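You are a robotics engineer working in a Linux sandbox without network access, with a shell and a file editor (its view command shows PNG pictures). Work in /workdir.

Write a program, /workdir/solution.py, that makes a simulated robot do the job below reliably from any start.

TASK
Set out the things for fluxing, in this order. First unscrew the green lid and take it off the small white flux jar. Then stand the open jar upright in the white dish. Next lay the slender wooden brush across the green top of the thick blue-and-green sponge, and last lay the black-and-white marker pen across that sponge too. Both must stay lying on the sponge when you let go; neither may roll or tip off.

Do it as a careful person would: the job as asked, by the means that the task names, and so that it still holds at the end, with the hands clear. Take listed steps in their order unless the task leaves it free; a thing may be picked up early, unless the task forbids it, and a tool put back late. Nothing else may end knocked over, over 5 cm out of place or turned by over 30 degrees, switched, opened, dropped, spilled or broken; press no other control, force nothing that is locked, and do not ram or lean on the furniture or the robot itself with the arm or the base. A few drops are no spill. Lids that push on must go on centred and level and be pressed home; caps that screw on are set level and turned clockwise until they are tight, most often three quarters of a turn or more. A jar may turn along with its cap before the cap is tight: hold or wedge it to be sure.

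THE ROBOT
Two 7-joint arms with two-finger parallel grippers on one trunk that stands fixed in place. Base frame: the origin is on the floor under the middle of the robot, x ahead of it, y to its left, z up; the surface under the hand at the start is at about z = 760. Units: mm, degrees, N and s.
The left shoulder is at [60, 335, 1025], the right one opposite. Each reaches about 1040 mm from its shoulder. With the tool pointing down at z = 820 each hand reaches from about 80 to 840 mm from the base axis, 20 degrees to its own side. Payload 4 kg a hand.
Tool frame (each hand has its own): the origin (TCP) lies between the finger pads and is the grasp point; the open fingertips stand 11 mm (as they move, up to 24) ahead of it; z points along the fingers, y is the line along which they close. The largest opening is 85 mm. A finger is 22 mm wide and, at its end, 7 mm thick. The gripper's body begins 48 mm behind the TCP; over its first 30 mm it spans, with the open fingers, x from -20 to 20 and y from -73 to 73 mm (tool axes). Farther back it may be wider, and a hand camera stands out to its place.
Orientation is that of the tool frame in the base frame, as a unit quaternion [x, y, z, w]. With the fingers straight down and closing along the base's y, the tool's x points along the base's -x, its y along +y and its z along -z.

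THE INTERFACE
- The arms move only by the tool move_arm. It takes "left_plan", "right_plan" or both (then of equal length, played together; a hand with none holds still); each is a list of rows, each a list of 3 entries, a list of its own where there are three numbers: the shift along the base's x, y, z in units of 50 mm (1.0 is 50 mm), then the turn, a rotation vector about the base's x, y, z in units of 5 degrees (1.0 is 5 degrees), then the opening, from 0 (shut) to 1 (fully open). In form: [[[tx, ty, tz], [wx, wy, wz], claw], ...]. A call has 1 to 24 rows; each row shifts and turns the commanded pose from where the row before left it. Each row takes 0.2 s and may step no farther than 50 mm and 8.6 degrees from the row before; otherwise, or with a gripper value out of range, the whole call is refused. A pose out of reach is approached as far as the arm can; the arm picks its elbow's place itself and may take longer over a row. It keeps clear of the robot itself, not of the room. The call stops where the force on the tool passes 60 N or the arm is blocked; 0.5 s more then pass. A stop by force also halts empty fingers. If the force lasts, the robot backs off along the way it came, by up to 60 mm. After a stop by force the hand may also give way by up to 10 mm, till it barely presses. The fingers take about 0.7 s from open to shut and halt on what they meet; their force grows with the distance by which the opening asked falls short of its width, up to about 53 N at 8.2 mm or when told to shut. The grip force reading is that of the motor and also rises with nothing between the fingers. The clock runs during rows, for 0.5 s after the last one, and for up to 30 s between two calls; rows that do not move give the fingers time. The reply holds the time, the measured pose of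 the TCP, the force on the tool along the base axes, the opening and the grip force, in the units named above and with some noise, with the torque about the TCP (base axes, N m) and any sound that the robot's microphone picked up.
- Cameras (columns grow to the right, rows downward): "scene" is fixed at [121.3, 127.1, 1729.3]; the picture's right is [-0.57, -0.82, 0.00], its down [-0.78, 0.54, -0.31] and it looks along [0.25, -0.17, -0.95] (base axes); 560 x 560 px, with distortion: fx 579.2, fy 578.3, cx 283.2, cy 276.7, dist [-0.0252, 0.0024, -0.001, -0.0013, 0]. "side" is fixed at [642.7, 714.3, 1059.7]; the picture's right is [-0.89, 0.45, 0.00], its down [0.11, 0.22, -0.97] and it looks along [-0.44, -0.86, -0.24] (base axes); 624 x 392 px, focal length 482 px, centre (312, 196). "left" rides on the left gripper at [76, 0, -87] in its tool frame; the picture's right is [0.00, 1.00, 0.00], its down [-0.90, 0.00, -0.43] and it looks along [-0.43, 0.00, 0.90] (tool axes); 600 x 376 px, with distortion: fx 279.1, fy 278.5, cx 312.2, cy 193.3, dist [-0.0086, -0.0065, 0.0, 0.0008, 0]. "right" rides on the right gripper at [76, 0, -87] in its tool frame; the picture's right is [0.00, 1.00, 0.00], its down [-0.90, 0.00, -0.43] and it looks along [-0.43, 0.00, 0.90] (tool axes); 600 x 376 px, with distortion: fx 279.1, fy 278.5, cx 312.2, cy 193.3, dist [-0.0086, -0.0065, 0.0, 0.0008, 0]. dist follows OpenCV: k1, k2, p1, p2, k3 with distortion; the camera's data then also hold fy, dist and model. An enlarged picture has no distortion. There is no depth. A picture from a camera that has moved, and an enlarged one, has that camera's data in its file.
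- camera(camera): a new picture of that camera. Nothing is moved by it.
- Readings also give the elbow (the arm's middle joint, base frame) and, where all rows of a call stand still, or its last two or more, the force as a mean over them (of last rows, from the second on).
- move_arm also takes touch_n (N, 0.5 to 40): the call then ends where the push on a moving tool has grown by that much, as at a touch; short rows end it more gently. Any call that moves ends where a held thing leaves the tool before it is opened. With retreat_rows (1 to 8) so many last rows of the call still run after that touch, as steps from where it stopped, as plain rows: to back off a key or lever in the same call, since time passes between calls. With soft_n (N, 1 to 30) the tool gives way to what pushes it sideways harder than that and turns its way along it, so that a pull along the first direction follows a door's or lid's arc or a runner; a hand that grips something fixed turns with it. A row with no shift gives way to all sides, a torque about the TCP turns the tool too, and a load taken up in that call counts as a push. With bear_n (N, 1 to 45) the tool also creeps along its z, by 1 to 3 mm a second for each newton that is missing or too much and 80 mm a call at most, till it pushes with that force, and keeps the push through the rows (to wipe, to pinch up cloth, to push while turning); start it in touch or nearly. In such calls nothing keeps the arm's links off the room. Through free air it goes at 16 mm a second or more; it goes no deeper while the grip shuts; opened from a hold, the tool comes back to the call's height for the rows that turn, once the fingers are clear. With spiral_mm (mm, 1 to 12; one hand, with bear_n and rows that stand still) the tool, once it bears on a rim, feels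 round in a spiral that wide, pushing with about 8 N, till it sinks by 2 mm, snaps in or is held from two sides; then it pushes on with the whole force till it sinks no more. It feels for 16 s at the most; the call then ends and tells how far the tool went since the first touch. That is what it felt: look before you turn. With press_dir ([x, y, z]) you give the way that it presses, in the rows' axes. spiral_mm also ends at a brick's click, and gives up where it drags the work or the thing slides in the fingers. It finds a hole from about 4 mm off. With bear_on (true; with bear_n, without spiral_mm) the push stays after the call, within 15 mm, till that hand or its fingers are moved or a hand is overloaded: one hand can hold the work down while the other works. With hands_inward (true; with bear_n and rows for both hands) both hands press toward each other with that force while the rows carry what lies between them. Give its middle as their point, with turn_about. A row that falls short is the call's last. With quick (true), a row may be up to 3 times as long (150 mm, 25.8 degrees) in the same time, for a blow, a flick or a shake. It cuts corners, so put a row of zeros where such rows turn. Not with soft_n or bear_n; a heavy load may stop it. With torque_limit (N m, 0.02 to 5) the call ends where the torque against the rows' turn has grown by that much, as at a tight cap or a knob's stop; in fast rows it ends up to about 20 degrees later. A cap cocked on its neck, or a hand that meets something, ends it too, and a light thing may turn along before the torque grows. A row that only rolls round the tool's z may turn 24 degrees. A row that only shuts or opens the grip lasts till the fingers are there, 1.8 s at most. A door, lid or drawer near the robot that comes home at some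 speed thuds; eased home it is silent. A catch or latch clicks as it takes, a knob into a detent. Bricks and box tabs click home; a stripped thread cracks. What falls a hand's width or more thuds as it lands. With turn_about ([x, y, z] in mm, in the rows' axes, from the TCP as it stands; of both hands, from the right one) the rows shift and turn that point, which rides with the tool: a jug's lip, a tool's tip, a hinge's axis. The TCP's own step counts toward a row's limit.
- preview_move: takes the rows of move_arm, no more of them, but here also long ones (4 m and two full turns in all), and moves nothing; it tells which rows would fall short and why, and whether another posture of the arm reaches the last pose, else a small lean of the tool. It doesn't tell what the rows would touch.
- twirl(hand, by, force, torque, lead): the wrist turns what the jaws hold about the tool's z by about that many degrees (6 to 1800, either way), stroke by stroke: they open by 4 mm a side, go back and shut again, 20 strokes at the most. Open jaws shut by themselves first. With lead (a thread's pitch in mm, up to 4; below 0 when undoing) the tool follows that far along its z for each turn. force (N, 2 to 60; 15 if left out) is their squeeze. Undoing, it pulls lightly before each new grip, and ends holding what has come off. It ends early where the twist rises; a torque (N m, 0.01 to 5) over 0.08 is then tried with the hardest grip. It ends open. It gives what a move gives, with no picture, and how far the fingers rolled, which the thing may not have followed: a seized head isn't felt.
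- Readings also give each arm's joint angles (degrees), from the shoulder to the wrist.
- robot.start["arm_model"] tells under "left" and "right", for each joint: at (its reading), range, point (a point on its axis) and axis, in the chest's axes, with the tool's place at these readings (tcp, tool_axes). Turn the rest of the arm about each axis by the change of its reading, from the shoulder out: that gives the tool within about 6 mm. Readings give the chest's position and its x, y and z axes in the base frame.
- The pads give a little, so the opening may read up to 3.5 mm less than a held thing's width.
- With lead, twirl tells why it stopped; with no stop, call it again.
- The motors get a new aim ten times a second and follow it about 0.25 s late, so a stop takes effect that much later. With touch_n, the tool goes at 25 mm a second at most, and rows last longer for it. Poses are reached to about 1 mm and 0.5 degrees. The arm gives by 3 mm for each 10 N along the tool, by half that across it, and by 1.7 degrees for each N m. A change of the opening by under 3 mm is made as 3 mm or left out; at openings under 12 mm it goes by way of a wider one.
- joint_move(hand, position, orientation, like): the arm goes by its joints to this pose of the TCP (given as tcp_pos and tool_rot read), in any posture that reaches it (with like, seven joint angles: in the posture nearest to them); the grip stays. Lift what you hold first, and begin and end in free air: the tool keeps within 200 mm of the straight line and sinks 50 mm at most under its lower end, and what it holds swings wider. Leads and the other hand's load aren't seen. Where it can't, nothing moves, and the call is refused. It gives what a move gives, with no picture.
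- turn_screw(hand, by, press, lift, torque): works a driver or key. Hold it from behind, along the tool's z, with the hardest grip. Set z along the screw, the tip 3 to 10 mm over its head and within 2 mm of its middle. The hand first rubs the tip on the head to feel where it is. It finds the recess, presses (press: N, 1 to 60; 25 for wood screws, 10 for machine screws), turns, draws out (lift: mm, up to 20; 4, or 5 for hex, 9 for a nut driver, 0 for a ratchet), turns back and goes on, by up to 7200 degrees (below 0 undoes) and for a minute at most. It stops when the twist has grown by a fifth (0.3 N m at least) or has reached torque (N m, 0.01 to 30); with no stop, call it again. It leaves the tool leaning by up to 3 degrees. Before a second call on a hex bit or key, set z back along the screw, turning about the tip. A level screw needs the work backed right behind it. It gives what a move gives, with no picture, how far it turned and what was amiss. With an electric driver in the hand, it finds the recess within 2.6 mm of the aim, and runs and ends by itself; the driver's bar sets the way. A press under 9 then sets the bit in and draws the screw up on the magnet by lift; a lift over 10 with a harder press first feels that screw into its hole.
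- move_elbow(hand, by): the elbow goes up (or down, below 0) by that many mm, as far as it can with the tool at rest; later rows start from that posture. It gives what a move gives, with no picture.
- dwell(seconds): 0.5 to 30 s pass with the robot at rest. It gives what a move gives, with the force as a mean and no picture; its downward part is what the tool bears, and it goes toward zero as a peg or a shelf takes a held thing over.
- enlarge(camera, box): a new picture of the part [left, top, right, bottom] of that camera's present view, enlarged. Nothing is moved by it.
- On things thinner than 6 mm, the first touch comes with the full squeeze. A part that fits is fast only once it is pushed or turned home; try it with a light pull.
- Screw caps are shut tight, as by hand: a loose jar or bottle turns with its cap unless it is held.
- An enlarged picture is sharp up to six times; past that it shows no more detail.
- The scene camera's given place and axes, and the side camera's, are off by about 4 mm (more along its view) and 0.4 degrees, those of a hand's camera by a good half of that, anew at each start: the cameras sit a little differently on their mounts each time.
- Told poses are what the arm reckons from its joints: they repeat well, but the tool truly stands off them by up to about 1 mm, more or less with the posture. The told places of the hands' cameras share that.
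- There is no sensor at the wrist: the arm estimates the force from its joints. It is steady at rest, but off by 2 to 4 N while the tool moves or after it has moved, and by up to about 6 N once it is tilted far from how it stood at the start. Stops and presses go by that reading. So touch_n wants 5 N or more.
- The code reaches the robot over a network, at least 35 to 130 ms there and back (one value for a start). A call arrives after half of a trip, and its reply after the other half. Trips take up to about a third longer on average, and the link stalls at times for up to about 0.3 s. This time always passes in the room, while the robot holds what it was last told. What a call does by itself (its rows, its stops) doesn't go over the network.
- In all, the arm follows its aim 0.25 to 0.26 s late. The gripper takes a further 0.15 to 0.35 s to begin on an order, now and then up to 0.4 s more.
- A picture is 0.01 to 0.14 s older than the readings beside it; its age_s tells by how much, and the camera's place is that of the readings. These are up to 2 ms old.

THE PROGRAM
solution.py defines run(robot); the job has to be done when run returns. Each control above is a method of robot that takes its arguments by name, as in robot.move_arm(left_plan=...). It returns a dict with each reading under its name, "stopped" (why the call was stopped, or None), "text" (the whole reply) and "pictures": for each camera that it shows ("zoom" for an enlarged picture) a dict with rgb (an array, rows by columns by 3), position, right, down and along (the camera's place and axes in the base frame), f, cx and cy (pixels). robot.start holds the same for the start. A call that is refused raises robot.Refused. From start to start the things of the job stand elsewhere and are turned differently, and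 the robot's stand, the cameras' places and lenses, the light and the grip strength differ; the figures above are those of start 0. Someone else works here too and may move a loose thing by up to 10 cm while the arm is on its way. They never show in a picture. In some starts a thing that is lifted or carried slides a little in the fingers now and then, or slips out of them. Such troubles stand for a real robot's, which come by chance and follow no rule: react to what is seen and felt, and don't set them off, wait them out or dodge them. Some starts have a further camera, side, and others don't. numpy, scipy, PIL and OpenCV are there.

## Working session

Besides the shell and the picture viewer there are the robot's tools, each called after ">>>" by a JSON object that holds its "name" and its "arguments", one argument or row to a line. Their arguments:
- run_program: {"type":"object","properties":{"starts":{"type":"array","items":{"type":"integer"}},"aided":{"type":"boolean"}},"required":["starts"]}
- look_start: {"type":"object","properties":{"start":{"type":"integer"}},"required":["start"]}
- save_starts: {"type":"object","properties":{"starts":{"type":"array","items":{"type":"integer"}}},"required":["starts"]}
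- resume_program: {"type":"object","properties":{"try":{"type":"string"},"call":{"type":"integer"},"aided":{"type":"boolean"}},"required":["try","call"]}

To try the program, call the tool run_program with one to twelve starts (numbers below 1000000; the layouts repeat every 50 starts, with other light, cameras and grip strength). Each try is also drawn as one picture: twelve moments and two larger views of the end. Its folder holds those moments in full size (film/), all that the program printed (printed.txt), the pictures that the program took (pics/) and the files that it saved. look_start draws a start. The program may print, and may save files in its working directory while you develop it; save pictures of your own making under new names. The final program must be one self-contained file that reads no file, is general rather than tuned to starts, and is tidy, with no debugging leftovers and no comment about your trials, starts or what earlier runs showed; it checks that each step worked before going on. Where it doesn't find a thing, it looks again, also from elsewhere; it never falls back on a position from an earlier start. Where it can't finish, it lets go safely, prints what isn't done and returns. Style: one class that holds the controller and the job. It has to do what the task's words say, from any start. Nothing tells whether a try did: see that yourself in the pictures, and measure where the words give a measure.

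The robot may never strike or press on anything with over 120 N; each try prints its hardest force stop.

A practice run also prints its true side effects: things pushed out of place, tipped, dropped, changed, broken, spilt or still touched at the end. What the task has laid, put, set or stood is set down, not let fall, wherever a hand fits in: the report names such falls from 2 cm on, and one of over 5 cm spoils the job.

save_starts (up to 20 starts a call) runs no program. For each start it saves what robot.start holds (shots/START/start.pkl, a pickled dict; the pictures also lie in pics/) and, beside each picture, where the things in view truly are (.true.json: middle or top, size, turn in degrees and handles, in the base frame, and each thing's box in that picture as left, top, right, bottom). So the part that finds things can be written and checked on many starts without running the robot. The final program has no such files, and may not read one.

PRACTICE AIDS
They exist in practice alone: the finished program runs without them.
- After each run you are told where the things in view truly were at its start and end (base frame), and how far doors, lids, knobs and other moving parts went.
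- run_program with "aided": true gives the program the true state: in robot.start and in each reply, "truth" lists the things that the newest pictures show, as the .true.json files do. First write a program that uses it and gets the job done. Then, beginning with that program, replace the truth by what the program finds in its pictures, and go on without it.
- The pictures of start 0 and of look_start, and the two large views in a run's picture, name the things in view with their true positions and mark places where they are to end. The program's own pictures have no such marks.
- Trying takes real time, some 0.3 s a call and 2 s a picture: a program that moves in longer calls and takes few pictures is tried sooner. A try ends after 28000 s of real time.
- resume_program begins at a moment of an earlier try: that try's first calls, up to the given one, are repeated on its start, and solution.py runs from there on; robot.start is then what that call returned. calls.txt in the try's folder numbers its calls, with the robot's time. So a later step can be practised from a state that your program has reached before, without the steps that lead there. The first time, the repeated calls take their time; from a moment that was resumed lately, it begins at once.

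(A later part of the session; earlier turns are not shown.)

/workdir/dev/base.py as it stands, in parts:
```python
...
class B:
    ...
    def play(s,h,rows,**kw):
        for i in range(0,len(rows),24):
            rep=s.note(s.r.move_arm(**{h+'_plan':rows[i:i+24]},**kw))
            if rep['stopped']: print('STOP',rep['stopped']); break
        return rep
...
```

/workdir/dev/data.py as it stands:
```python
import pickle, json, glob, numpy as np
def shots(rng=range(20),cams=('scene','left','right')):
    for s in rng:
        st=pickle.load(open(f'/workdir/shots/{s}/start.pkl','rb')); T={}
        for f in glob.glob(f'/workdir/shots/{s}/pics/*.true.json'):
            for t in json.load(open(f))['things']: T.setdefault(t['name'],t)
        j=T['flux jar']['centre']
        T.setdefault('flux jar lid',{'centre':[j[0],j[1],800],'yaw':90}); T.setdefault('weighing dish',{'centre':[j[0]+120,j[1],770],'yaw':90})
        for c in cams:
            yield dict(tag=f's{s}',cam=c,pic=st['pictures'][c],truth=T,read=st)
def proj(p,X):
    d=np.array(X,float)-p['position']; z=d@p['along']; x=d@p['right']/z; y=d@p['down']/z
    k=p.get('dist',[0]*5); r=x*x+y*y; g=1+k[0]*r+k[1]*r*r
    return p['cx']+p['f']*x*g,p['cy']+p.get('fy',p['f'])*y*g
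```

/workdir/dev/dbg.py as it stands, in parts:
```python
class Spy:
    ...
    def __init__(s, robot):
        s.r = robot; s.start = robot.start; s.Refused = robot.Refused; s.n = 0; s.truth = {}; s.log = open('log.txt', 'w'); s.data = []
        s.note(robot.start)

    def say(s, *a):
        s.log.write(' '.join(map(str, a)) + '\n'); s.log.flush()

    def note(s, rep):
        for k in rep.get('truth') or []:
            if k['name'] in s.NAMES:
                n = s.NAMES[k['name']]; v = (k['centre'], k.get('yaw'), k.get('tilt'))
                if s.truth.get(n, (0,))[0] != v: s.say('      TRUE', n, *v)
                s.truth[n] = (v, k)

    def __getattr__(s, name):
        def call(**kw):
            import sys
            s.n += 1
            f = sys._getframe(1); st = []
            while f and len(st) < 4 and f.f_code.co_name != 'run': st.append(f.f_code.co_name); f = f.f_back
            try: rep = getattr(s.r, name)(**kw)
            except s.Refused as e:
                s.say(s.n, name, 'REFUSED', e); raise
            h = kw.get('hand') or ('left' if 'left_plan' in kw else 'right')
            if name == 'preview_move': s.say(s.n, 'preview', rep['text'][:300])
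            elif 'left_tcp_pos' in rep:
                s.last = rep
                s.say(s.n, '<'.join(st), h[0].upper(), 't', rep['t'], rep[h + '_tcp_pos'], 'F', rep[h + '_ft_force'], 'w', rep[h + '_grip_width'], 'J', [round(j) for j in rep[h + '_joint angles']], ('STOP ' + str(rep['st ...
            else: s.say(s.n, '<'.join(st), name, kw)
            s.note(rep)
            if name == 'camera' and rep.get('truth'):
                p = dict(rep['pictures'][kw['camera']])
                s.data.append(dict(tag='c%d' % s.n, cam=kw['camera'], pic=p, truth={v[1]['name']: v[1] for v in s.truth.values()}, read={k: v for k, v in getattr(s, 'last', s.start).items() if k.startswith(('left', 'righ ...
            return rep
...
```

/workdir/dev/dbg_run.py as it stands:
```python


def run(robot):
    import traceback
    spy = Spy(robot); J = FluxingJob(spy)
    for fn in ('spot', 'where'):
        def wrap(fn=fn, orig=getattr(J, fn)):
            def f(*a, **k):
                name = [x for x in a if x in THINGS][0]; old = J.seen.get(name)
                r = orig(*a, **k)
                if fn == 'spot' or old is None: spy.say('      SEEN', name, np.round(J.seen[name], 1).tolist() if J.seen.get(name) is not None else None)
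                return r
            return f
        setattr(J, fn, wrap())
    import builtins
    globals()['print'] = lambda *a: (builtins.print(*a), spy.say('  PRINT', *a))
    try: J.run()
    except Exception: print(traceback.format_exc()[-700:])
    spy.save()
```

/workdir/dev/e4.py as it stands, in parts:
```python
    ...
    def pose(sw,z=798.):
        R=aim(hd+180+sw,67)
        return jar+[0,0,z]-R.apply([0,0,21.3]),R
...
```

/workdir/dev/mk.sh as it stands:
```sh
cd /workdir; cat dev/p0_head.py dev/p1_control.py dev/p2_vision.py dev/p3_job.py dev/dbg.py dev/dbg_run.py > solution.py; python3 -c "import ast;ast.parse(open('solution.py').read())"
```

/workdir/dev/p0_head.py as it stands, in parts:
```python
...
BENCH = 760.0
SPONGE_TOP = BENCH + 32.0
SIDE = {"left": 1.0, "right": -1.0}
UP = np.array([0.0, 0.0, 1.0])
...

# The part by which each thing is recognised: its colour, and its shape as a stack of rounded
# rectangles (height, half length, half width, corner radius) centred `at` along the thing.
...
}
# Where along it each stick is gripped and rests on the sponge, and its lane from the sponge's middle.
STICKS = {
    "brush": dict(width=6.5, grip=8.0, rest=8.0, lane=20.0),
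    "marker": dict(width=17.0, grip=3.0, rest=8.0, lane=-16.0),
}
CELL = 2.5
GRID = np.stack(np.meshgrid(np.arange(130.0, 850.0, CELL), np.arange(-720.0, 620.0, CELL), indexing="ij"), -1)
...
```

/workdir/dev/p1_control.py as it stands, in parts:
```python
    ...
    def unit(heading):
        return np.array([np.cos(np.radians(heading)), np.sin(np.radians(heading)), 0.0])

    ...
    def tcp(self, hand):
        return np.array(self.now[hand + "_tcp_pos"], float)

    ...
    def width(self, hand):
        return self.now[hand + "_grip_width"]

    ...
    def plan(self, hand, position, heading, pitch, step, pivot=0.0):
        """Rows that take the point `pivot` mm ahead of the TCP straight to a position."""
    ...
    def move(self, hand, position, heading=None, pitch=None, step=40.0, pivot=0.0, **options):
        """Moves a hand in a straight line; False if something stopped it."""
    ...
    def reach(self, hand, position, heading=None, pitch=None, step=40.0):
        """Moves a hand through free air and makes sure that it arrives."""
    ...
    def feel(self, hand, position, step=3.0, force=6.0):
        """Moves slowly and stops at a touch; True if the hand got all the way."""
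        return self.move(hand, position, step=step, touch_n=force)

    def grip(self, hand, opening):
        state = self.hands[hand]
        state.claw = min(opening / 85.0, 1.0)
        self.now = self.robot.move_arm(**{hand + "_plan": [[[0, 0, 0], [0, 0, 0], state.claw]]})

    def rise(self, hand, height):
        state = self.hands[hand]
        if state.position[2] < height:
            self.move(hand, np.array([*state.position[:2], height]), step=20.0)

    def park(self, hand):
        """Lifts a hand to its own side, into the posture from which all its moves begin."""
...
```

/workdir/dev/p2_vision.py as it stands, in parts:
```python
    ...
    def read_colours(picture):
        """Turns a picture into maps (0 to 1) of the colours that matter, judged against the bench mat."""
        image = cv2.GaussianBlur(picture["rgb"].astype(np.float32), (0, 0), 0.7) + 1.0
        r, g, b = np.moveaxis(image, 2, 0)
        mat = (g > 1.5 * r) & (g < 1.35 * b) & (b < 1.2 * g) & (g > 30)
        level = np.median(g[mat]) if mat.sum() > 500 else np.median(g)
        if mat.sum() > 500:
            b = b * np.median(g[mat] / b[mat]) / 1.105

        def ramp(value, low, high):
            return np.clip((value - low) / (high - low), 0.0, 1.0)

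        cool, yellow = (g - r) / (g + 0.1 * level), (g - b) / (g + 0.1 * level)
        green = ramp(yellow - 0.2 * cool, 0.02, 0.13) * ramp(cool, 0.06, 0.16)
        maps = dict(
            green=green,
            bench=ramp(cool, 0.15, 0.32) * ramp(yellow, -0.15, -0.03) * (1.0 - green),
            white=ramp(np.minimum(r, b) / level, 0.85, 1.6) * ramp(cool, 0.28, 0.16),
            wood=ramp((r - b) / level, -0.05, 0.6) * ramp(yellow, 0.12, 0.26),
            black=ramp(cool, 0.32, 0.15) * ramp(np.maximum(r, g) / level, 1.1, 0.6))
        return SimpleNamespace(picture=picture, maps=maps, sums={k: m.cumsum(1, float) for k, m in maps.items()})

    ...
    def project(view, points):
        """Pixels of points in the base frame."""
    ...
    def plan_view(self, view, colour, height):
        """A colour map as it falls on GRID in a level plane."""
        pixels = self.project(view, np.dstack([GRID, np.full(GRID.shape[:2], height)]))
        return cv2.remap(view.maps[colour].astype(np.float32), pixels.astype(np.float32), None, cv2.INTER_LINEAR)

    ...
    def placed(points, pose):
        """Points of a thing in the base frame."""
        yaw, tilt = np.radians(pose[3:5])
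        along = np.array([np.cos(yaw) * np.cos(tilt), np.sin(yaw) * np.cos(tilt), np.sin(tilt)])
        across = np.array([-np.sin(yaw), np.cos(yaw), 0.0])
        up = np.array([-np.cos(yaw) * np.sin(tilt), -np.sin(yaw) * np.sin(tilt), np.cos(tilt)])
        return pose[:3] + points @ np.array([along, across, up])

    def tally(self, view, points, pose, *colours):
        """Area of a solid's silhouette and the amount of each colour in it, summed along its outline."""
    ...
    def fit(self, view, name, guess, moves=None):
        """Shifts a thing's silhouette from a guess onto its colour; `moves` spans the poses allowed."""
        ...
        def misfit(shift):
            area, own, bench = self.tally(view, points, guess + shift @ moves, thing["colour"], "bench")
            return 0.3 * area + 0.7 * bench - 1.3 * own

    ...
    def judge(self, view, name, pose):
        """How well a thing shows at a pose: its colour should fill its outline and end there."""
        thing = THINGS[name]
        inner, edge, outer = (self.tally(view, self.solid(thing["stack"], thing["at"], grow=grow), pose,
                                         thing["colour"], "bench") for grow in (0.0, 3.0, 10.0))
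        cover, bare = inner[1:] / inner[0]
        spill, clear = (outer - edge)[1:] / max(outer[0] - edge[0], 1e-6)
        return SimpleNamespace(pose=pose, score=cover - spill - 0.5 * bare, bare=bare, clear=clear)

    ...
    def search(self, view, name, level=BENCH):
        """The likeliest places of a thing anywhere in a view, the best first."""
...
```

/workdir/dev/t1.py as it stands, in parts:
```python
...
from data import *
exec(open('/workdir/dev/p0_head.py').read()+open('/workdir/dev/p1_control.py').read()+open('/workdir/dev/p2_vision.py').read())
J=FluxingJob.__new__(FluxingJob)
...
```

View /tmp/m.png

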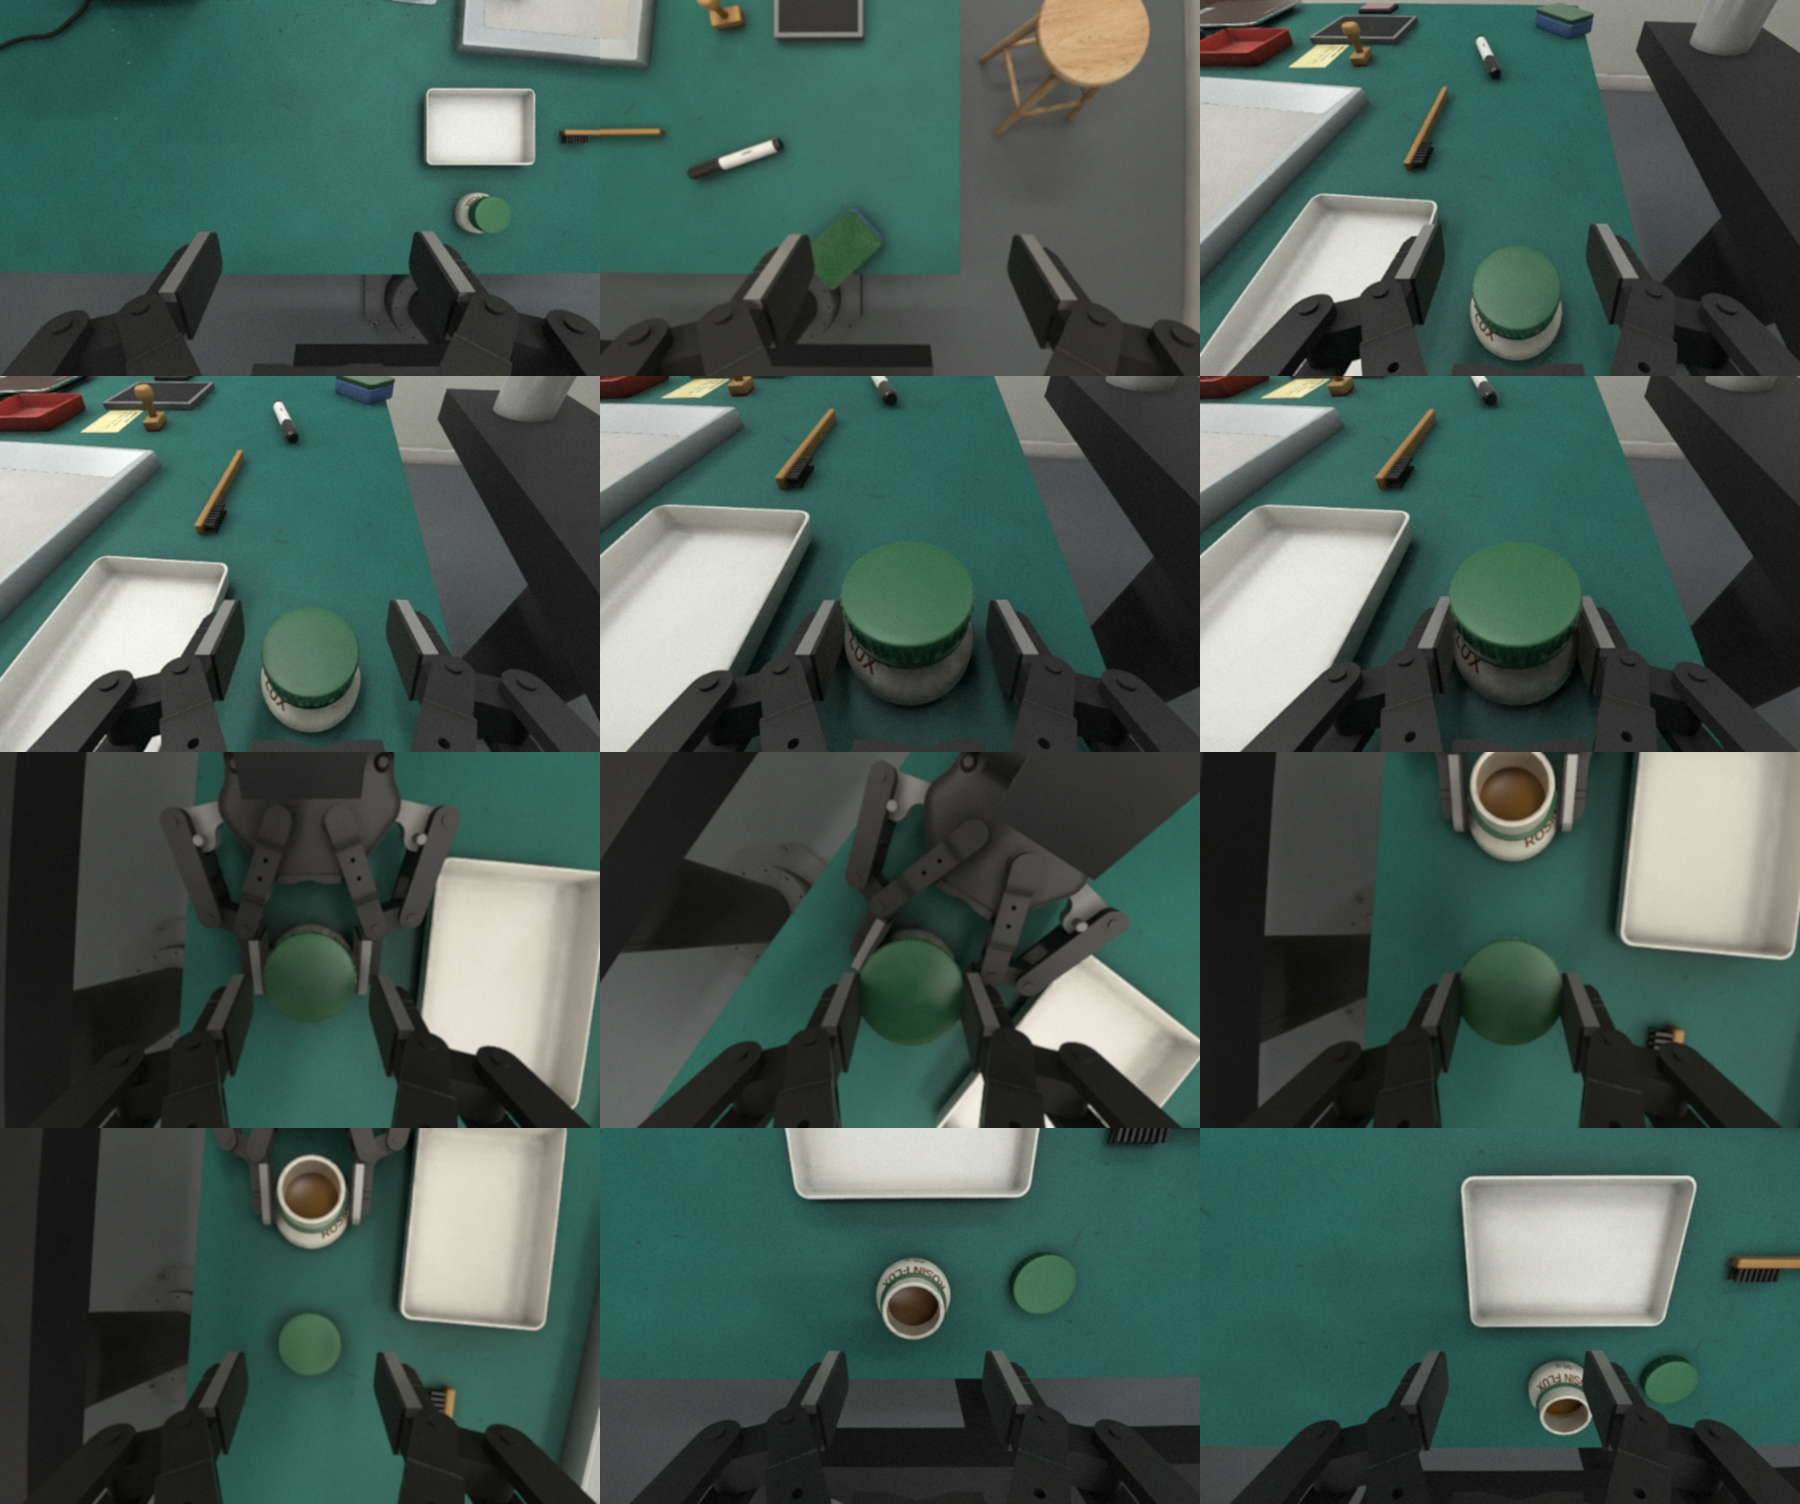

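```bash
cd /workdir; cat > dev/t2.py <<'E'
import sys; sys.path.insert(0,'/workdir/dev')
from t1 import *
D=pickle.load(open('/workdir/runs/010_start0/data.pkl','rb'))
ims=[]
for d in D[-4:]:
    v=J.read_colours(d['pic']); c=np.array(d['truth']['flux jar']['centre'])
    u=J.project(v,np.array([c[0],c[1],790.])).round().astype(int)
    im=cv2.GaussianBlur(d['pic']['rgb'].astype(np.float32),(0,0),.7)+1; r,g,b=np.moveaxis(im,2,0)
    maps=[d['pic']['rgb'].copy()]+[np.dstack([m*255]*3).astype(np.uint8) for m in (v.maps['wood'],v.maps['white'],np.clip((r-b)/(r+9),0,1))]
    row=[]
    for k,m in enumerate(maps):
        m=cv2.copyMakeBorder(m,80,80,80,80,0)[u[1]+15:u[1]+145,u[0]+15:u[0]+145]; m=cv2.resize(m,None,fx=3,fy=3,interpolation=cv2.INTER_CUBIC)
        if k==0:
            for z,rad,col in((803,21,(255,0,0)),(803,18,(255,0,0)),(785,18,(0,0,255)),(765,28,(255,255,0))):
                a=np.linspace(0,6.28,30); P=J.project(v,np.column_stack([c[0]+rad*np.cos(a),c[1]+rad*np.sin(a),np.full(30,z)]))
                for p in P: cv2.circle(m,tuple((((p-u+65+.5)*3)).astype(int).tolist()),1,col,-1)
        row.append(m)
    ims.append(np.hstack(row))
cv2.imwrite('/tmp/m.png',np.vstack(ims)[...,::-1])
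E
python3 dev/t2.py
```

```text
(no output)
```

View /tmp/m.png

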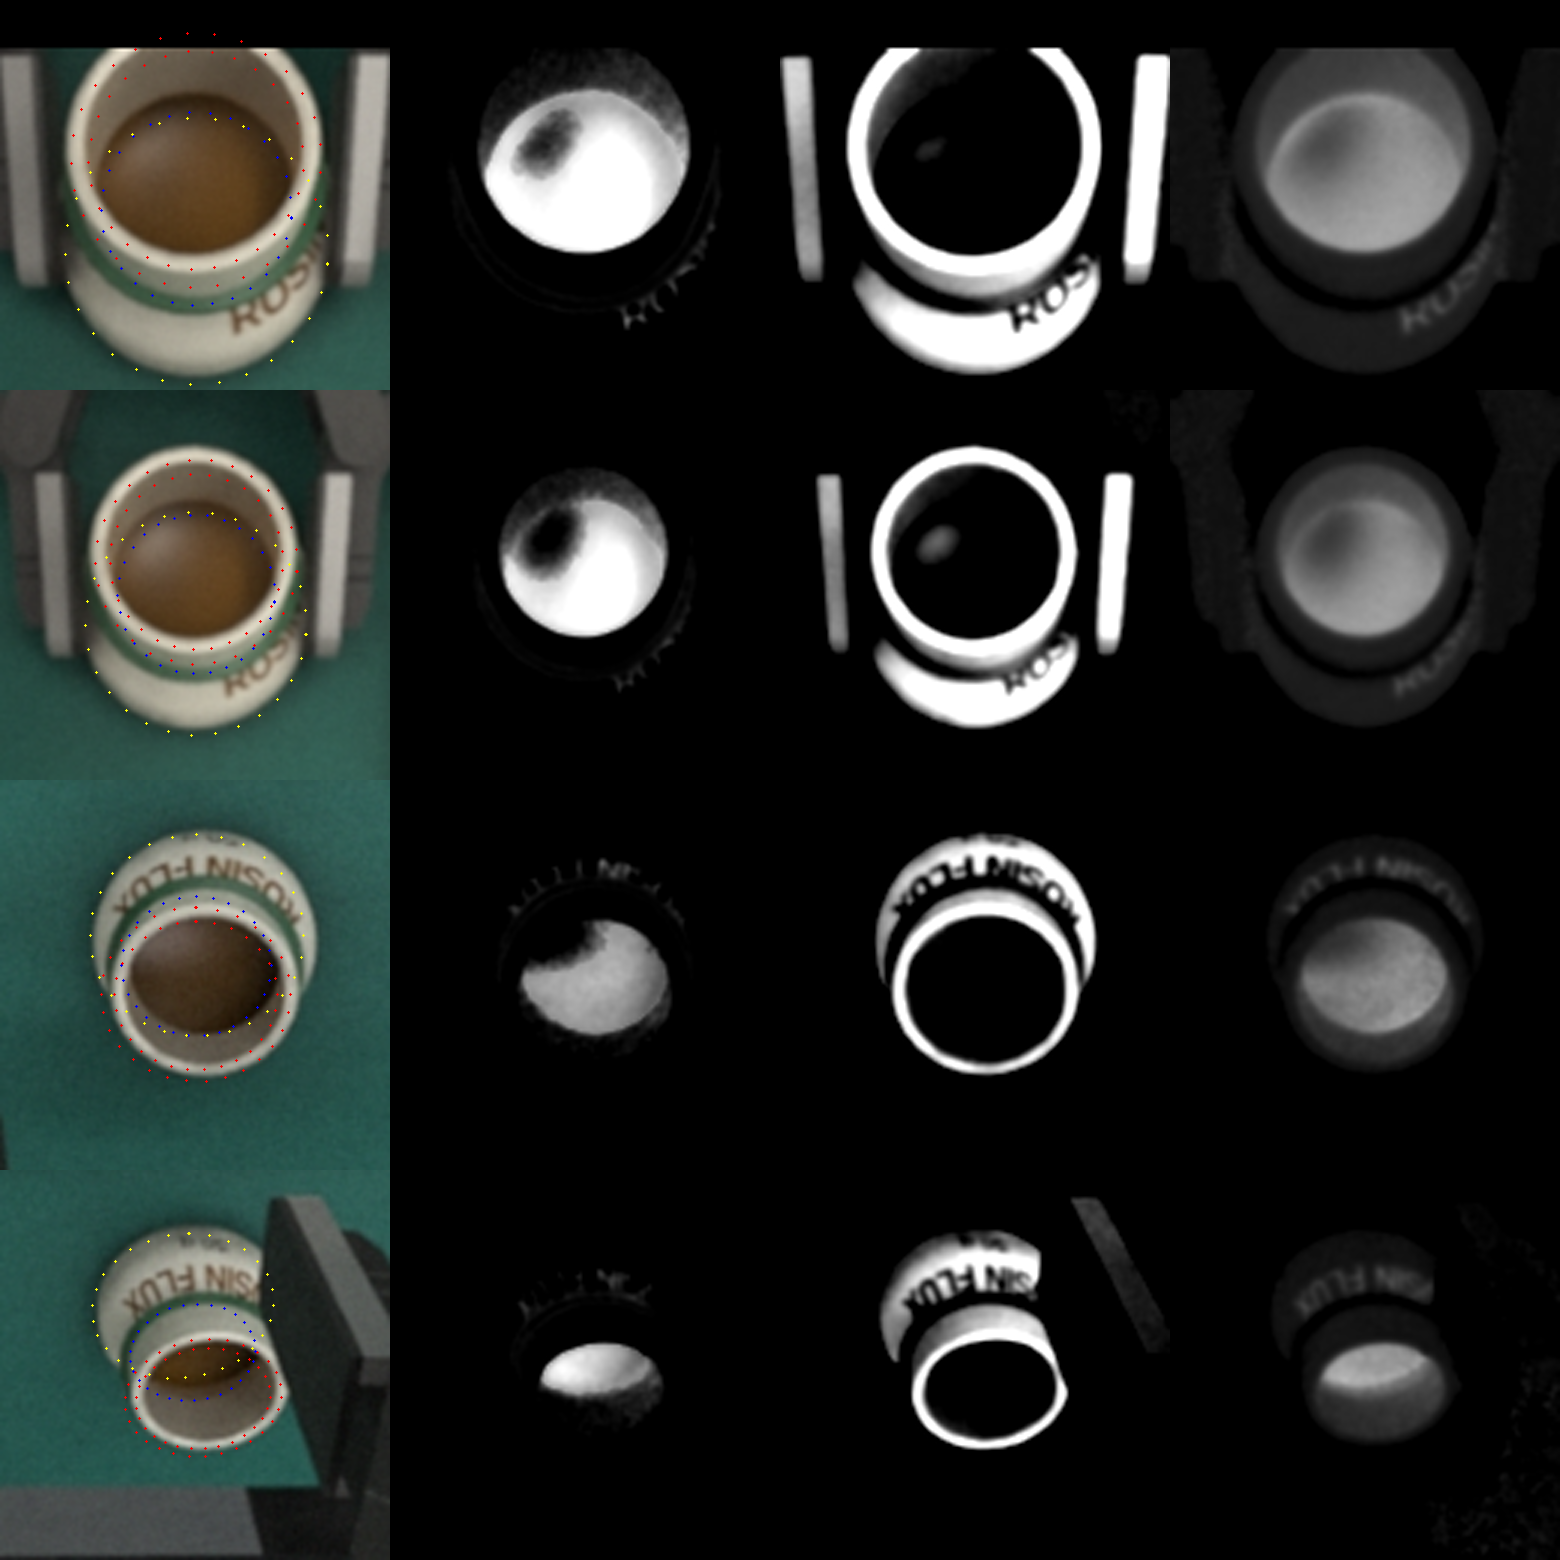

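```bash
cd /workdir; python3 - <<'E'
h=open('/workdir/dev/p0_head.py').read()
i=h.index('# The part by which'); j=h.index('# Where along it')
h=h[:i]+'''# The part by which each thing is recognised: its colour, the colour of the ground in a ring around
# it, and its shape as a stack of rounded rectangles (height, half length, half width, corner radius)
# centred `at` along the thing.
THINGS = {
    "shut jar": dict(colour="green", ground="bench", ring=(3, 10), at=0.0,
                     stack=[(29, 23.5, 23.5, 23.5), (46, 23.5, 23.5, 23.5)]),
    "open jar": dict(colour="flux", ground="white", ring=(0.5, 2.7), at=0.0, stack=[(43, 18, 18, 18)]),
    "lid": dict(colour="green", ground="bench", ring=(3, 10), at=0.0,
                stack=[(0, 23.5, 23.5, 23.5), (12, 23.5, 23.5, 23.5)]),
    "dish": dict(colour="white", ground="bench", ring=(3, 10), at=0.0, stack=[(1, 71, 48.5, 7), (20, 75, 52.5, 8)]),
    "sponge": dict(colour="green", ground="bench", ring=(3, 10), at=0.0, stack=[(24, 45, 30, 6), (32, 45, 30, 6)]),
    "brush": dict(colour="wood", ground="either", ring=(3, 10), at=0.0, stack=[(1, 75, 3.2, 1), (12, 75, 3.2, 1)]),
    "marker": dict(colour="white", ground="either", ring=(3, 10), at=-20.5,
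                   stack=[(3, 39, 5.8, 1), (9, 39, 8.3, 1), (15, 39, 5.8, 1)]),
}
'''+h[j:]
open('/workdir/dev/p0_head.py','w').write(h)
v=open('/workdir/dev/p2_vision.py').read()
a=v.index('        maps = dict('); b=v.index('        return SimpleNamespace(picture')
v=v[:a]+'''        bench = ramp(cool, 0.15, 0.32) * ramp(yellow, -0.15, -0.03) * (1.0 - green)
        white = ramp(np.minimum(r, b) / level, 0.85, 1.6) * ramp(cool, 0.28, 0.16)
        maps = dict(
            green=green, bench=bench, either=green + bench, white=white,
            flux=ramp(cool, 0.0, -0.12) * (1.0 - white),
            wood=ramp((r - b) / level, -0.05, 0.6) * ramp(yellow, 0.12, 0.26),
            black=ramp(cool, 0.32, 0.15) * ramp(np.maximum(r, g) / level, 1.1, 0.6))
'''+v[b:]
v=v.replace('''            area, own, bench = self.tally(view, points, guess + shift @ moves, thing["colour"], "bench")
            return 0.3 * area + 0.7 * bench - 1.3 * own''','''            area, own, ground = self.tally(view, points, guess + shift @ moves, thing["colour"], thing["ground"])
            return 0.3 * area + 0.7 * ground - 1.3 * own''')
v=v.replace('''thing["colour"], "bench") for grow in (0.0, 3.0, 10.0))''','''thing["colour"], thing["ground"]) for grow in (0.0, *thing["ring"]))''')
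open('/workdir/dev/p2_vision.py','w').write(v)
E
cat > dev/t2.py <<'E'
import sys; sys.path.insert(0,'/workdir/dev')
from t1 import *
np.set_printoptions(precision=2,suppress=True,linewidth=200)
D=pickle.load(open('/workdir/runs/010_start0/data.pkl','rb'))
for d in D:
    v=J.read_colours(d['pic'])
    print(d['tag'],d['cam'],[(s.pose[:2].round(1).tolist(),round(float(s.score),2),round(float(s.bare),2),round(float(s.clear),2)) for s in J.search(v,'open jar')])
F=[]
for d in shots():
    v=J.read_colours(d['pic'])
    F+=[(round(float(s.score),2),round(float(s.clear),2),d['tag'],d['cam'],s.pose[:2].round().tolist()) for s in J.search(v,'open jar')]
print(sorted(F,key=lambda f:-f[0]-f[1])[:10])
E
python3 dev/t2.py
```

```text
c3 scene [([662.3, -168.4], 0.44, 0.01, 0.03), ([722.0, -417.7], 0.18, -0.0, -0.0), ([831.7, -155.4], 0.11, -0.0, -0.0), ([831.7, -155.4], 0.11, -0.0, -0.0)]
c4 left [([507.3, 86.1], 0.22, 0.01, 0.0)]
c5 right [([657.2, -186.8], 0.43, 0.0, 0.0), ([540.0, -634.6], 0.36, 0.0, -0.0), ([633.2, -578.7], 0.33, 0.02, 0.13), ([542.7, -576.4], 0.3, 0.0, 0.0)]
c9 left [([675.8, -176.3], 0.42, 0.0, 0.0), ([616.3, -82.9], 0.42, 0.01, 0.0), ([753.4, -69.4], 0.16, 0.0, 0.0), ([753.4, -69.4], 0.16, 0.0, 0.0)]
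c11 left [([609.4, -75.1], 0.4, 0.01, 0.0), ([676.3, -176.2], 0.38, -0.01, -0.01), ([741.7, -61.0], 0.19, 0.0, 0.0), ([741.7, -61.0], 0.19, 0.0, 0.0)]
c14 left [([582.6, -33.6], 0.37, 0.01, 0.01), ([697.4, -20.6], 0.21, 0.0, 0.0), ([475.2, 84.8], 0.21, 0.01, 0.0), ([697.3, -20.7], 0.21, 0.0, 0.0)]
c16 left [([583.7, -35.6], 0.36, 0.01, 0.01), ([475.3, 83.3], 0.21, 0.01, 0.0), ([697.8, -21.1], 0.2, 0.0, 0.0), ([697.9, -21.1], 0.19, 0.0, 0.0)]
c20 right []
c45 right []
c47 right [([396.6, 202.0], 0.95, 0.03, 0.8)]
c52 right [([396.3, 202.0], 0.92, 0.04, 0.99)]
c60 left [([398.4, 197.9], 0.86, 0.03, 0.89)]
c62 left [([400.3, 198.4], 0.76, 0.04, 0.89), ([524.0, 85.0], 0.21, 0.0, -0.0)]
[(0.31, 0.59, 's18', 'left', [726.0, 198.0]), (0.33, 0.56, 's4', 'left', [777.0, 104.0]), (0.36, 0.53, 's1', 'left', [691.0, 211.0]), (0.35, 0.52, 's1', 'right', [714.0, 133.0]), (0.26, 0.6, 's5', 'left', [769.0, 128.0]), (0.44, 0.42, 's13', 'right', [756.0, 30.0]), (0.24, 0.62, 's18', 'left', [769.0, 176.0]), (0.29, 0.57, 's6', 'left', [804.0, 173.0]), (0.33, 0.52, 's6', 'left', [765.0, 194.0]), (0.25, 0.6, 's0', 'left', [766.0, 123.0])]
```

```bash
cd /workdir; cat > dev/p3_job.py <<'E'

    # ------------------------------------------------------------------ finding things

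    def look(self, camera):
        return self.read_colours(self.robot.camera(camera=camera)["pictures"][camera])

    def survey(self):
        """Parks both hands, looks over the bench and maps where it is bare."""
        for hand in SIDE:
            self.park(hand)
        self.views, self.seen = [self.look(camera) for camera in ("scene", "left", "right")], {}
        bare = (self.plan_view(self.views[0], "bench", BENCH) > 0.5).astype(np.uint8)
        _, patches, sizes, _ = cv2.connectedComponentsWithStats(cv2.erode(bare, np.ones((3, 3), np.uint8)))
        largest = 1 + sizes[1:, cv2.CC_STAT_AREA].argmax()
        outline = cv2.convexHull(cv2.findNonZero((patches == largest).astype(np.uint8)))
        self.mat = cv2.fillConvexPoly(np.zeros_like(bare), outline, 1)
        self.clutter = cv2.morphologyEx(self.mat & (1 - bare), cv2.MORPH_OPEN, np.ones((2, 2), np.uint8))

    def best(self, views, name, level=BENCH):
        """The pose of the most convincing sight of a thing in some views, or None."""
        sights = [sight for view in views for sight in self.search(view, name, level)
                  if sight.score > 0.5 and sight.clear > 0.3]
        return max(sights, key=lambda sight: min(sight.score, 1.0) + 0.5 * sight.clear).pose if sights else None

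    def where(self, name):
        """The last known pose of a thing; searches for it if there is none."""
        if self.seen.get(name) is None:
            self.seen[name] = self.best(self.views, name)
        if self.seen[name] is None:
            raise RuntimeError(f"the {name} is not to be seen")
        return self.seen[name]

    def spot(self, hand, name):
        """Looks for a thing with a hand's camera, first where it was; returns how far off it was."""
        before, view = self.seen[name], self.look(hand)
        sight = self.fit(view, name, before)
        print("sight", name, round(sight.score, 2), round(sight.bare, 2), round(sight.clear, 2))
        pose = sight.pose if sight.score > 0.3 and sight.bare < 0.15 else self.best([view], name, before[2])
        self.seen[name] = pose
        if pose is None:
            raise RuntimeError(f"the {name} is no longer where it was")
        return np.linalg.norm((pose - before)[:2]) + abs(self.wrap(pose[3] - before[3], 180.0))

    def close_in(self, hand, name, stance, lifts, tolerance=3.0):
        """Brings a hand down to its stance at a thing in stages, looking again at each of them."""
        stage = 0
        for _ in range(len(lifts) + 6):
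            position, heading, pitch = stance(self.where(name))
            if stage == 0:
                self.rise(hand, position[2] + lifts[0] - 1.0)
            self.reach(hand, position + lifts[stage] * UP, heading, pitch, step=40.0 if stage == 0 else 20.0)
            shift = self.spot(hand, name)
            if shift > 20.0:
                stage = 0
            elif stage < len(lifts) - 1:
                stage += 1
            elif shift < tolerance:
                position, heading, pitch = stance(self.seen[name])
                self.reach(hand, position + lifts[stage] * UP, heading, pitch)
                return position
        raise RuntimeError(f"the {name} does not stay in place")

    def handy(self, hand, pose, heading, period=180.0):
        """Of the headings that grip alike, the one that leaves the wrist the most play."""
        outward = np.degrees(np.arctan2(pose[1] - SIDE[hand] * 335.0, pose[0] - 60.0))
        turned = heading + period * np.round((self.hands[hand].heading - heading) / period)
        return turned if abs(turned - outward) < 100.0 else outward + self.wrap(heading - outward, period)

    def local(self, point, pose):
        """A point along and across a thing."""
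        return (point[:3] - pose[:3]) @ np.array([self.unit(pose[3]), self.unit(pose[3] + 90.0)]).T

    # ------------------------------------------------------------------ the jar

    def holder_stance(self, jar, heading):
        return jar[:3] - 11.0 * self.unit(heading) + 19.0 * UP, heading, 23.0

    def holder_heading(self, jar):
        """The heading from which the left hand has the most room to lie low and hold the jar."""
        mapped = self.fit(self.views[0], "shut jar", jar).pose
        clutter = GRID[self.clutter > 0] - mapped[:2]
        clutter = clutter[np.linalg.norm(clutter, axis=1) > 46.0]
        outline = np.array([(0, 42), (20, 52), (40, 60), (65, 64), (65, 20), (85, 30), (105, 20), (125, 20), (145, 20)])
        outline = np.vstack([outline, outline * [1, -1]])

        def room(heading):
            points = outline @ np.array([-self.unit(heading)[:2], self.unit(heading + 90)[:2]])
            return np.linalg.norm(points[:, None] - clutter, axis=2).min()

        for heading in sorted(np.arange(-150.0, -44.0, 5.0), key=lambda h: 0.05 * abs(h + 85) - min(room(h), 10.0)):
            position, _, pitch = self.holder_stance(jar, heading)
            rows = self.plan("left", position + 65.0 * UP, heading, pitch, 40.0) + [[[0, 0, -0.65], [0, 0, 0], 1.0]] * 2
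            if "every row is in reach" in self.robot.preview_move(left_plan=rows[:24])["text"]:
                print("holder", heading, room(heading))
                return heading
        raise RuntimeError("there is no room to hold the jar")

    def bare_spot(self, near, allowed):
        """A spot on the bench with room around it, as near to a point as may be."""
        room = cv2.distanceTransform(self.mat & (1 - self.clutter), cv2.DIST_L2, 5) * CELL
        cost = np.linalg.norm(GRID - near[:2], axis=2) + 8.0 * np.maximum(60.0 - room, 0.0) + 1e4 * ~allowed
        return np.array([*GRID[np.unravel_index(cost.argmin(), cost.shape)], BENCH])

    def open_jar(self):
        self.seen["open jar"] = self.best(self.views, "open jar")
        if self.seen["open jar"] is not None:
            return True
        heading = self.holder_heading(self.where("shut jar"))
        self.grip("left", 67.0)
        position = self.close_in("left", "shut jar", lambda jar: self.holder_stance(jar, heading), (65.0, 48.0))
        if not self.feel("left", position, step=4.0, force=8.0) and self.tcp("left")[2] > position[2] + 2.0:
            raise RuntimeError("the left hand met something on its way down to the jar")
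        if self.spot("left", "shut jar") > 6.0:
            raise RuntimeError("the jar has moved")
        self.grip("left", 0.0)
        if not 51.0 < self.width("left") < 59.0:
            raise RuntimeError("the left hand missed the jar")
        self.spot("left", "shut jar")
        across = self.unit(heading + 90.0)
        self.seen["shut jar"][:3] += across * (across @ (self.tcp("left") - self.seen["shut jar"][:3]))
        jar = self.seen["shut jar"][:3].copy()

        facing = heading + 180.0
        self.grip("right", 54.0)
        self.reach("right", jar + 160.0 * UP + 60.0 * self.unit(heading), facing, 67.0)
        self.move("right", jar + 60.0 * UP, pivot=21.3)
        self.spot("right", "shut jar")
        jar += 0.5 * self.unit(heading) * (self.unit(heading) @ (self.seen["shut jar"][:3] - jar))
        self.unscrew(jar, facing)
        self.set_lid_down(jar, heading)
        return False

    def unscrew(self, jar, facing):
        """Turns the lid anticlockwise, stroke by stroke, until it comes up under a light pull."""
        self.move("right", jar + 52.0 * UP, facing - 32.0, pivot=21.3)
        if not self.move("right", jar + 38.0 * UP, step=3.0, pivot=21.3, touch_n=8.0):
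            raise RuntimeError("the right hand met something on its way down to the lid")
        for stroke in range(10):
            centre = jar + (38.0 + min(0.7 * stroke, 2.8)) * UP
            if stroke:
                self.grip("right", 54.0)
                self.move("right", centre, facing - 32.0, pivot=21.3)
            self.grip("right", 0.0)
            if not 43.0 < self.width("right") < 50.0:
                raise RuntimeError("the right hand missed the lid")
            if not self.move("right", centre + 0.7 * UP, facing + 32.0, pivot=21.3):
                raise RuntimeError("the lid is stuck")
            if stroke >= 4:
                height = self.tcp("right")[2]
                self.move("right", centre + 5.7 * UP, step=1.5, pivot=21.3)
                print("pull", stroke, self.tcp("right")[2] - height)
                if self.tcp("right")[2] - height > 3.5 and self.move("right", centre + 17.0 * UP, step=2.0, pivot=21.3, touch_n=8.0):
                    self.hands["right"].load = 24.0
                    return
                self.move("right", centre + 0.7 * UP, step=3.0, pivot=21.3)
        raise RuntimeError("the lid does not come off")

    def set_lid_down(self, jar, heading):
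        away = self.unit(heading)
        spot = self.bare_spot(jar + 100.0 * away, (GRID - jar[:2]) @ away[:2] > 80.0)
        if not (self.move("right", spot + 54.0 * UP, heading + 180.0, step=20.0, pivot=21.3)
                and self.move("right", spot + 22.0 * UP, step=15.0, pivot=21.3)):
            raise RuntimeError("the lid did not get to the bench")
        self.move("right", spot + 2.0 * UP, step=3.0, pivot=21.3, touch_n=6.0)
        self.release("right")
        self.release("left")

    def release(self, hand):
        self.grip(hand, max(self.width(hand) + 12.0, 15.0))
        self.hands[hand].load = None

    def stand_jar(self):
        hand = "left"
        jar, dish = self.where("open jar"), self.where("dish")
        print("jar in dish", self.local(jar, dish))
        if all(abs(self.local(jar, dish)) < [40.0, 20.0]):
            return True
        self.grip(hand, 64.0)
        position = self.close_in(hand, "open jar", lambda jar: (jar[:3] + 54.0 * UP, 0.0, 90.0), (80.0, 18.0))
        self.feel(hand, position)
        self.grip(hand, 0.0)
        if not 37.0 < self.width(hand) < 47.0:
            raise RuntimeError("the hand missed the jar")
        self.hands[hand].load = 54.0
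        self.look(hand)
        position = self.close_in(hand, "dish", lambda dish: (dish[:3] + 56.0 * UP, 0.0, 90.0), (28.0,), 5.0)
        self.feel(hand, position - 3.0 * UP)
        self.spot(hand, "dish")
        self.release(hand)
        self.rise(hand, BENCH + 130.0)
        self.look(hand)
        return False

    # ------------------------------------------------------------------ the brush and the marker

    def on_sponge(self, name):
        """The place of a stick along the sponge if a view shows it lying there, else None."""
        for view in self.views:
            sponge = self.fit(view, "sponge", self.where("sponge"))
            if sponge.score < 0.3:
                continue
            for sight in self.search(view, name, SPONGE_TOP):
                place = self.local(self.placed(np.array([STICKS[name]["grip"], 0.0, 0.0]), sight.pose), sponge.pose)
                if all(abs(place) < 60):
                    print("on sponge", name, place.round(1), round(sight.score, 2), round(sponge.score, 2))
                if sight.score > 0.4 and all(abs(place) < [38.0, 22.0]):
                    return place[0]
        return None

    def lay(self, name):
        hand, stick = "right", STICKS[name]
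        if self.on_sponge(name) is not None:
            return True
        other = "marker" if name == "brush" else "brush"
        taken = self.on_sponge(other)
        sponge = self.where("sponge")
        if taken is None:
            lane = -20.0 * np.sign(self.local(self.where(other), sponge)[0])
        else:
            lane = taken / 2 - 26.0 * np.sign(taken)
        offset = lane * self.unit(sponge[3])

        def at_stick(pose):
            return self.placed(np.array([stick["grip"], 0.0, 27.0]), pose), self.handy(hand, pose, pose[3]), 90.0

        self.grip(hand, stick["width"] + 22.0)
        position = self.close_in(hand, name, at_stick, (100.0, 22.0))
        self.feel(hand, position)
        self.grip(hand, 0.0)
        if not stick["width"] - 4.5 < self.width(hand) < stick["width"] + 2.5:
            raise RuntimeError(f"the hand missed the {name}")
        self.hands[hand].load = 27.0
        self.look(hand)
        forward = np.cos(np.radians(self.seen[name][3] - self.hands[hand].heading))
        self.rise(hand, position[2] + 48.0)
        self.look(hand)

        def at_sponge(pose):
            heading = self.handy(hand, pose, pose[3] + 90.0)
            aside = self.unit(pose[3]) * np.sign(self.unit(pose[3]) @ offset) * abs(lane)
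            return pose[:3] + aside + forward * (stick["grip"] - stick["rest"]) * self.unit(heading) + 59.0 * UP, heading, 90.0

        position = self.close_in(hand, "sponge", at_sponge, (16.0,), 4.0)
        self.feel(hand, position - 1.0 * UP, step=2.0)
        self.spot(hand, "sponge")
        self.release(hand)
        self.look(hand)
        self.rise(hand, BENCH + 150.0)
        self.look(hand)
        return False

    def let_go(self):
        for hand in ("right", "left"):
            state = self.hands[hand]
            self.look(hand)
            if state.load is not None and self.width(hand) > 2.0:
                spot = self.bare_spot(self.tcp(hand), self.mat > 0)
                self.move(hand, np.array([*spot[:2], state.position[2]]))
                self.feel(hand, spot + (state.load - 2.0) * UP)
            self.release(hand)

    def run(self):
        steps = [self.open_jar, self.stand_jar, lambda: self.lay("brush"), lambda: self.lay("marker")]
        for _ in range(9):
            try:
                self.survey()
                if all(step() for step in steps):
                    print("All done.")
                    return
            except (RuntimeError, self.robot.Refused) as trouble:
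                print("Setback:", trouble)
                self.let_go()
E
python3 - <<'E'
s=open('/workdir/dev/dbg_run.py').read()
s=s.replace("globals()['print'] = lambda *a: (builtins.print(*a), spy.say('  PRINT', *a))","globals()['print'] = lambda *a: (builtins.print(*a) if str(a[0])[0].isupper() else None, spy.say('  PRINT', *a))")
open('/workdir/dev/dbg_run.py','w').write(s)
s=open('/workdir/dev/dbg.py').read()
s=s.replace("if s.truth.get(n, (0,))[0] != v: s.say('      TRUE', n, *v)","""o = s.shown.get(n)
                if o is None or np.abs(np.array(o[0]) - v[0]).max() > 1 or abs((o[1] or 0) - (v[1] or 0)) > 1 or o[2] != v[2]: s.say('      TRUE', n, *v); s.shown[n] = v""").replace("s.truth = {};","s.truth = {}; s.shown = {};")
s=s.replace("'J', [round(j) for j in rep[h + '_joint angles']],","'J', [round(j) for j in rep[h + '_joint angles'][3:]],")
open('/workdir/dev/dbg.py','w').write(s)
E
sh dev/mk.sh
```

```text
(no output)
```

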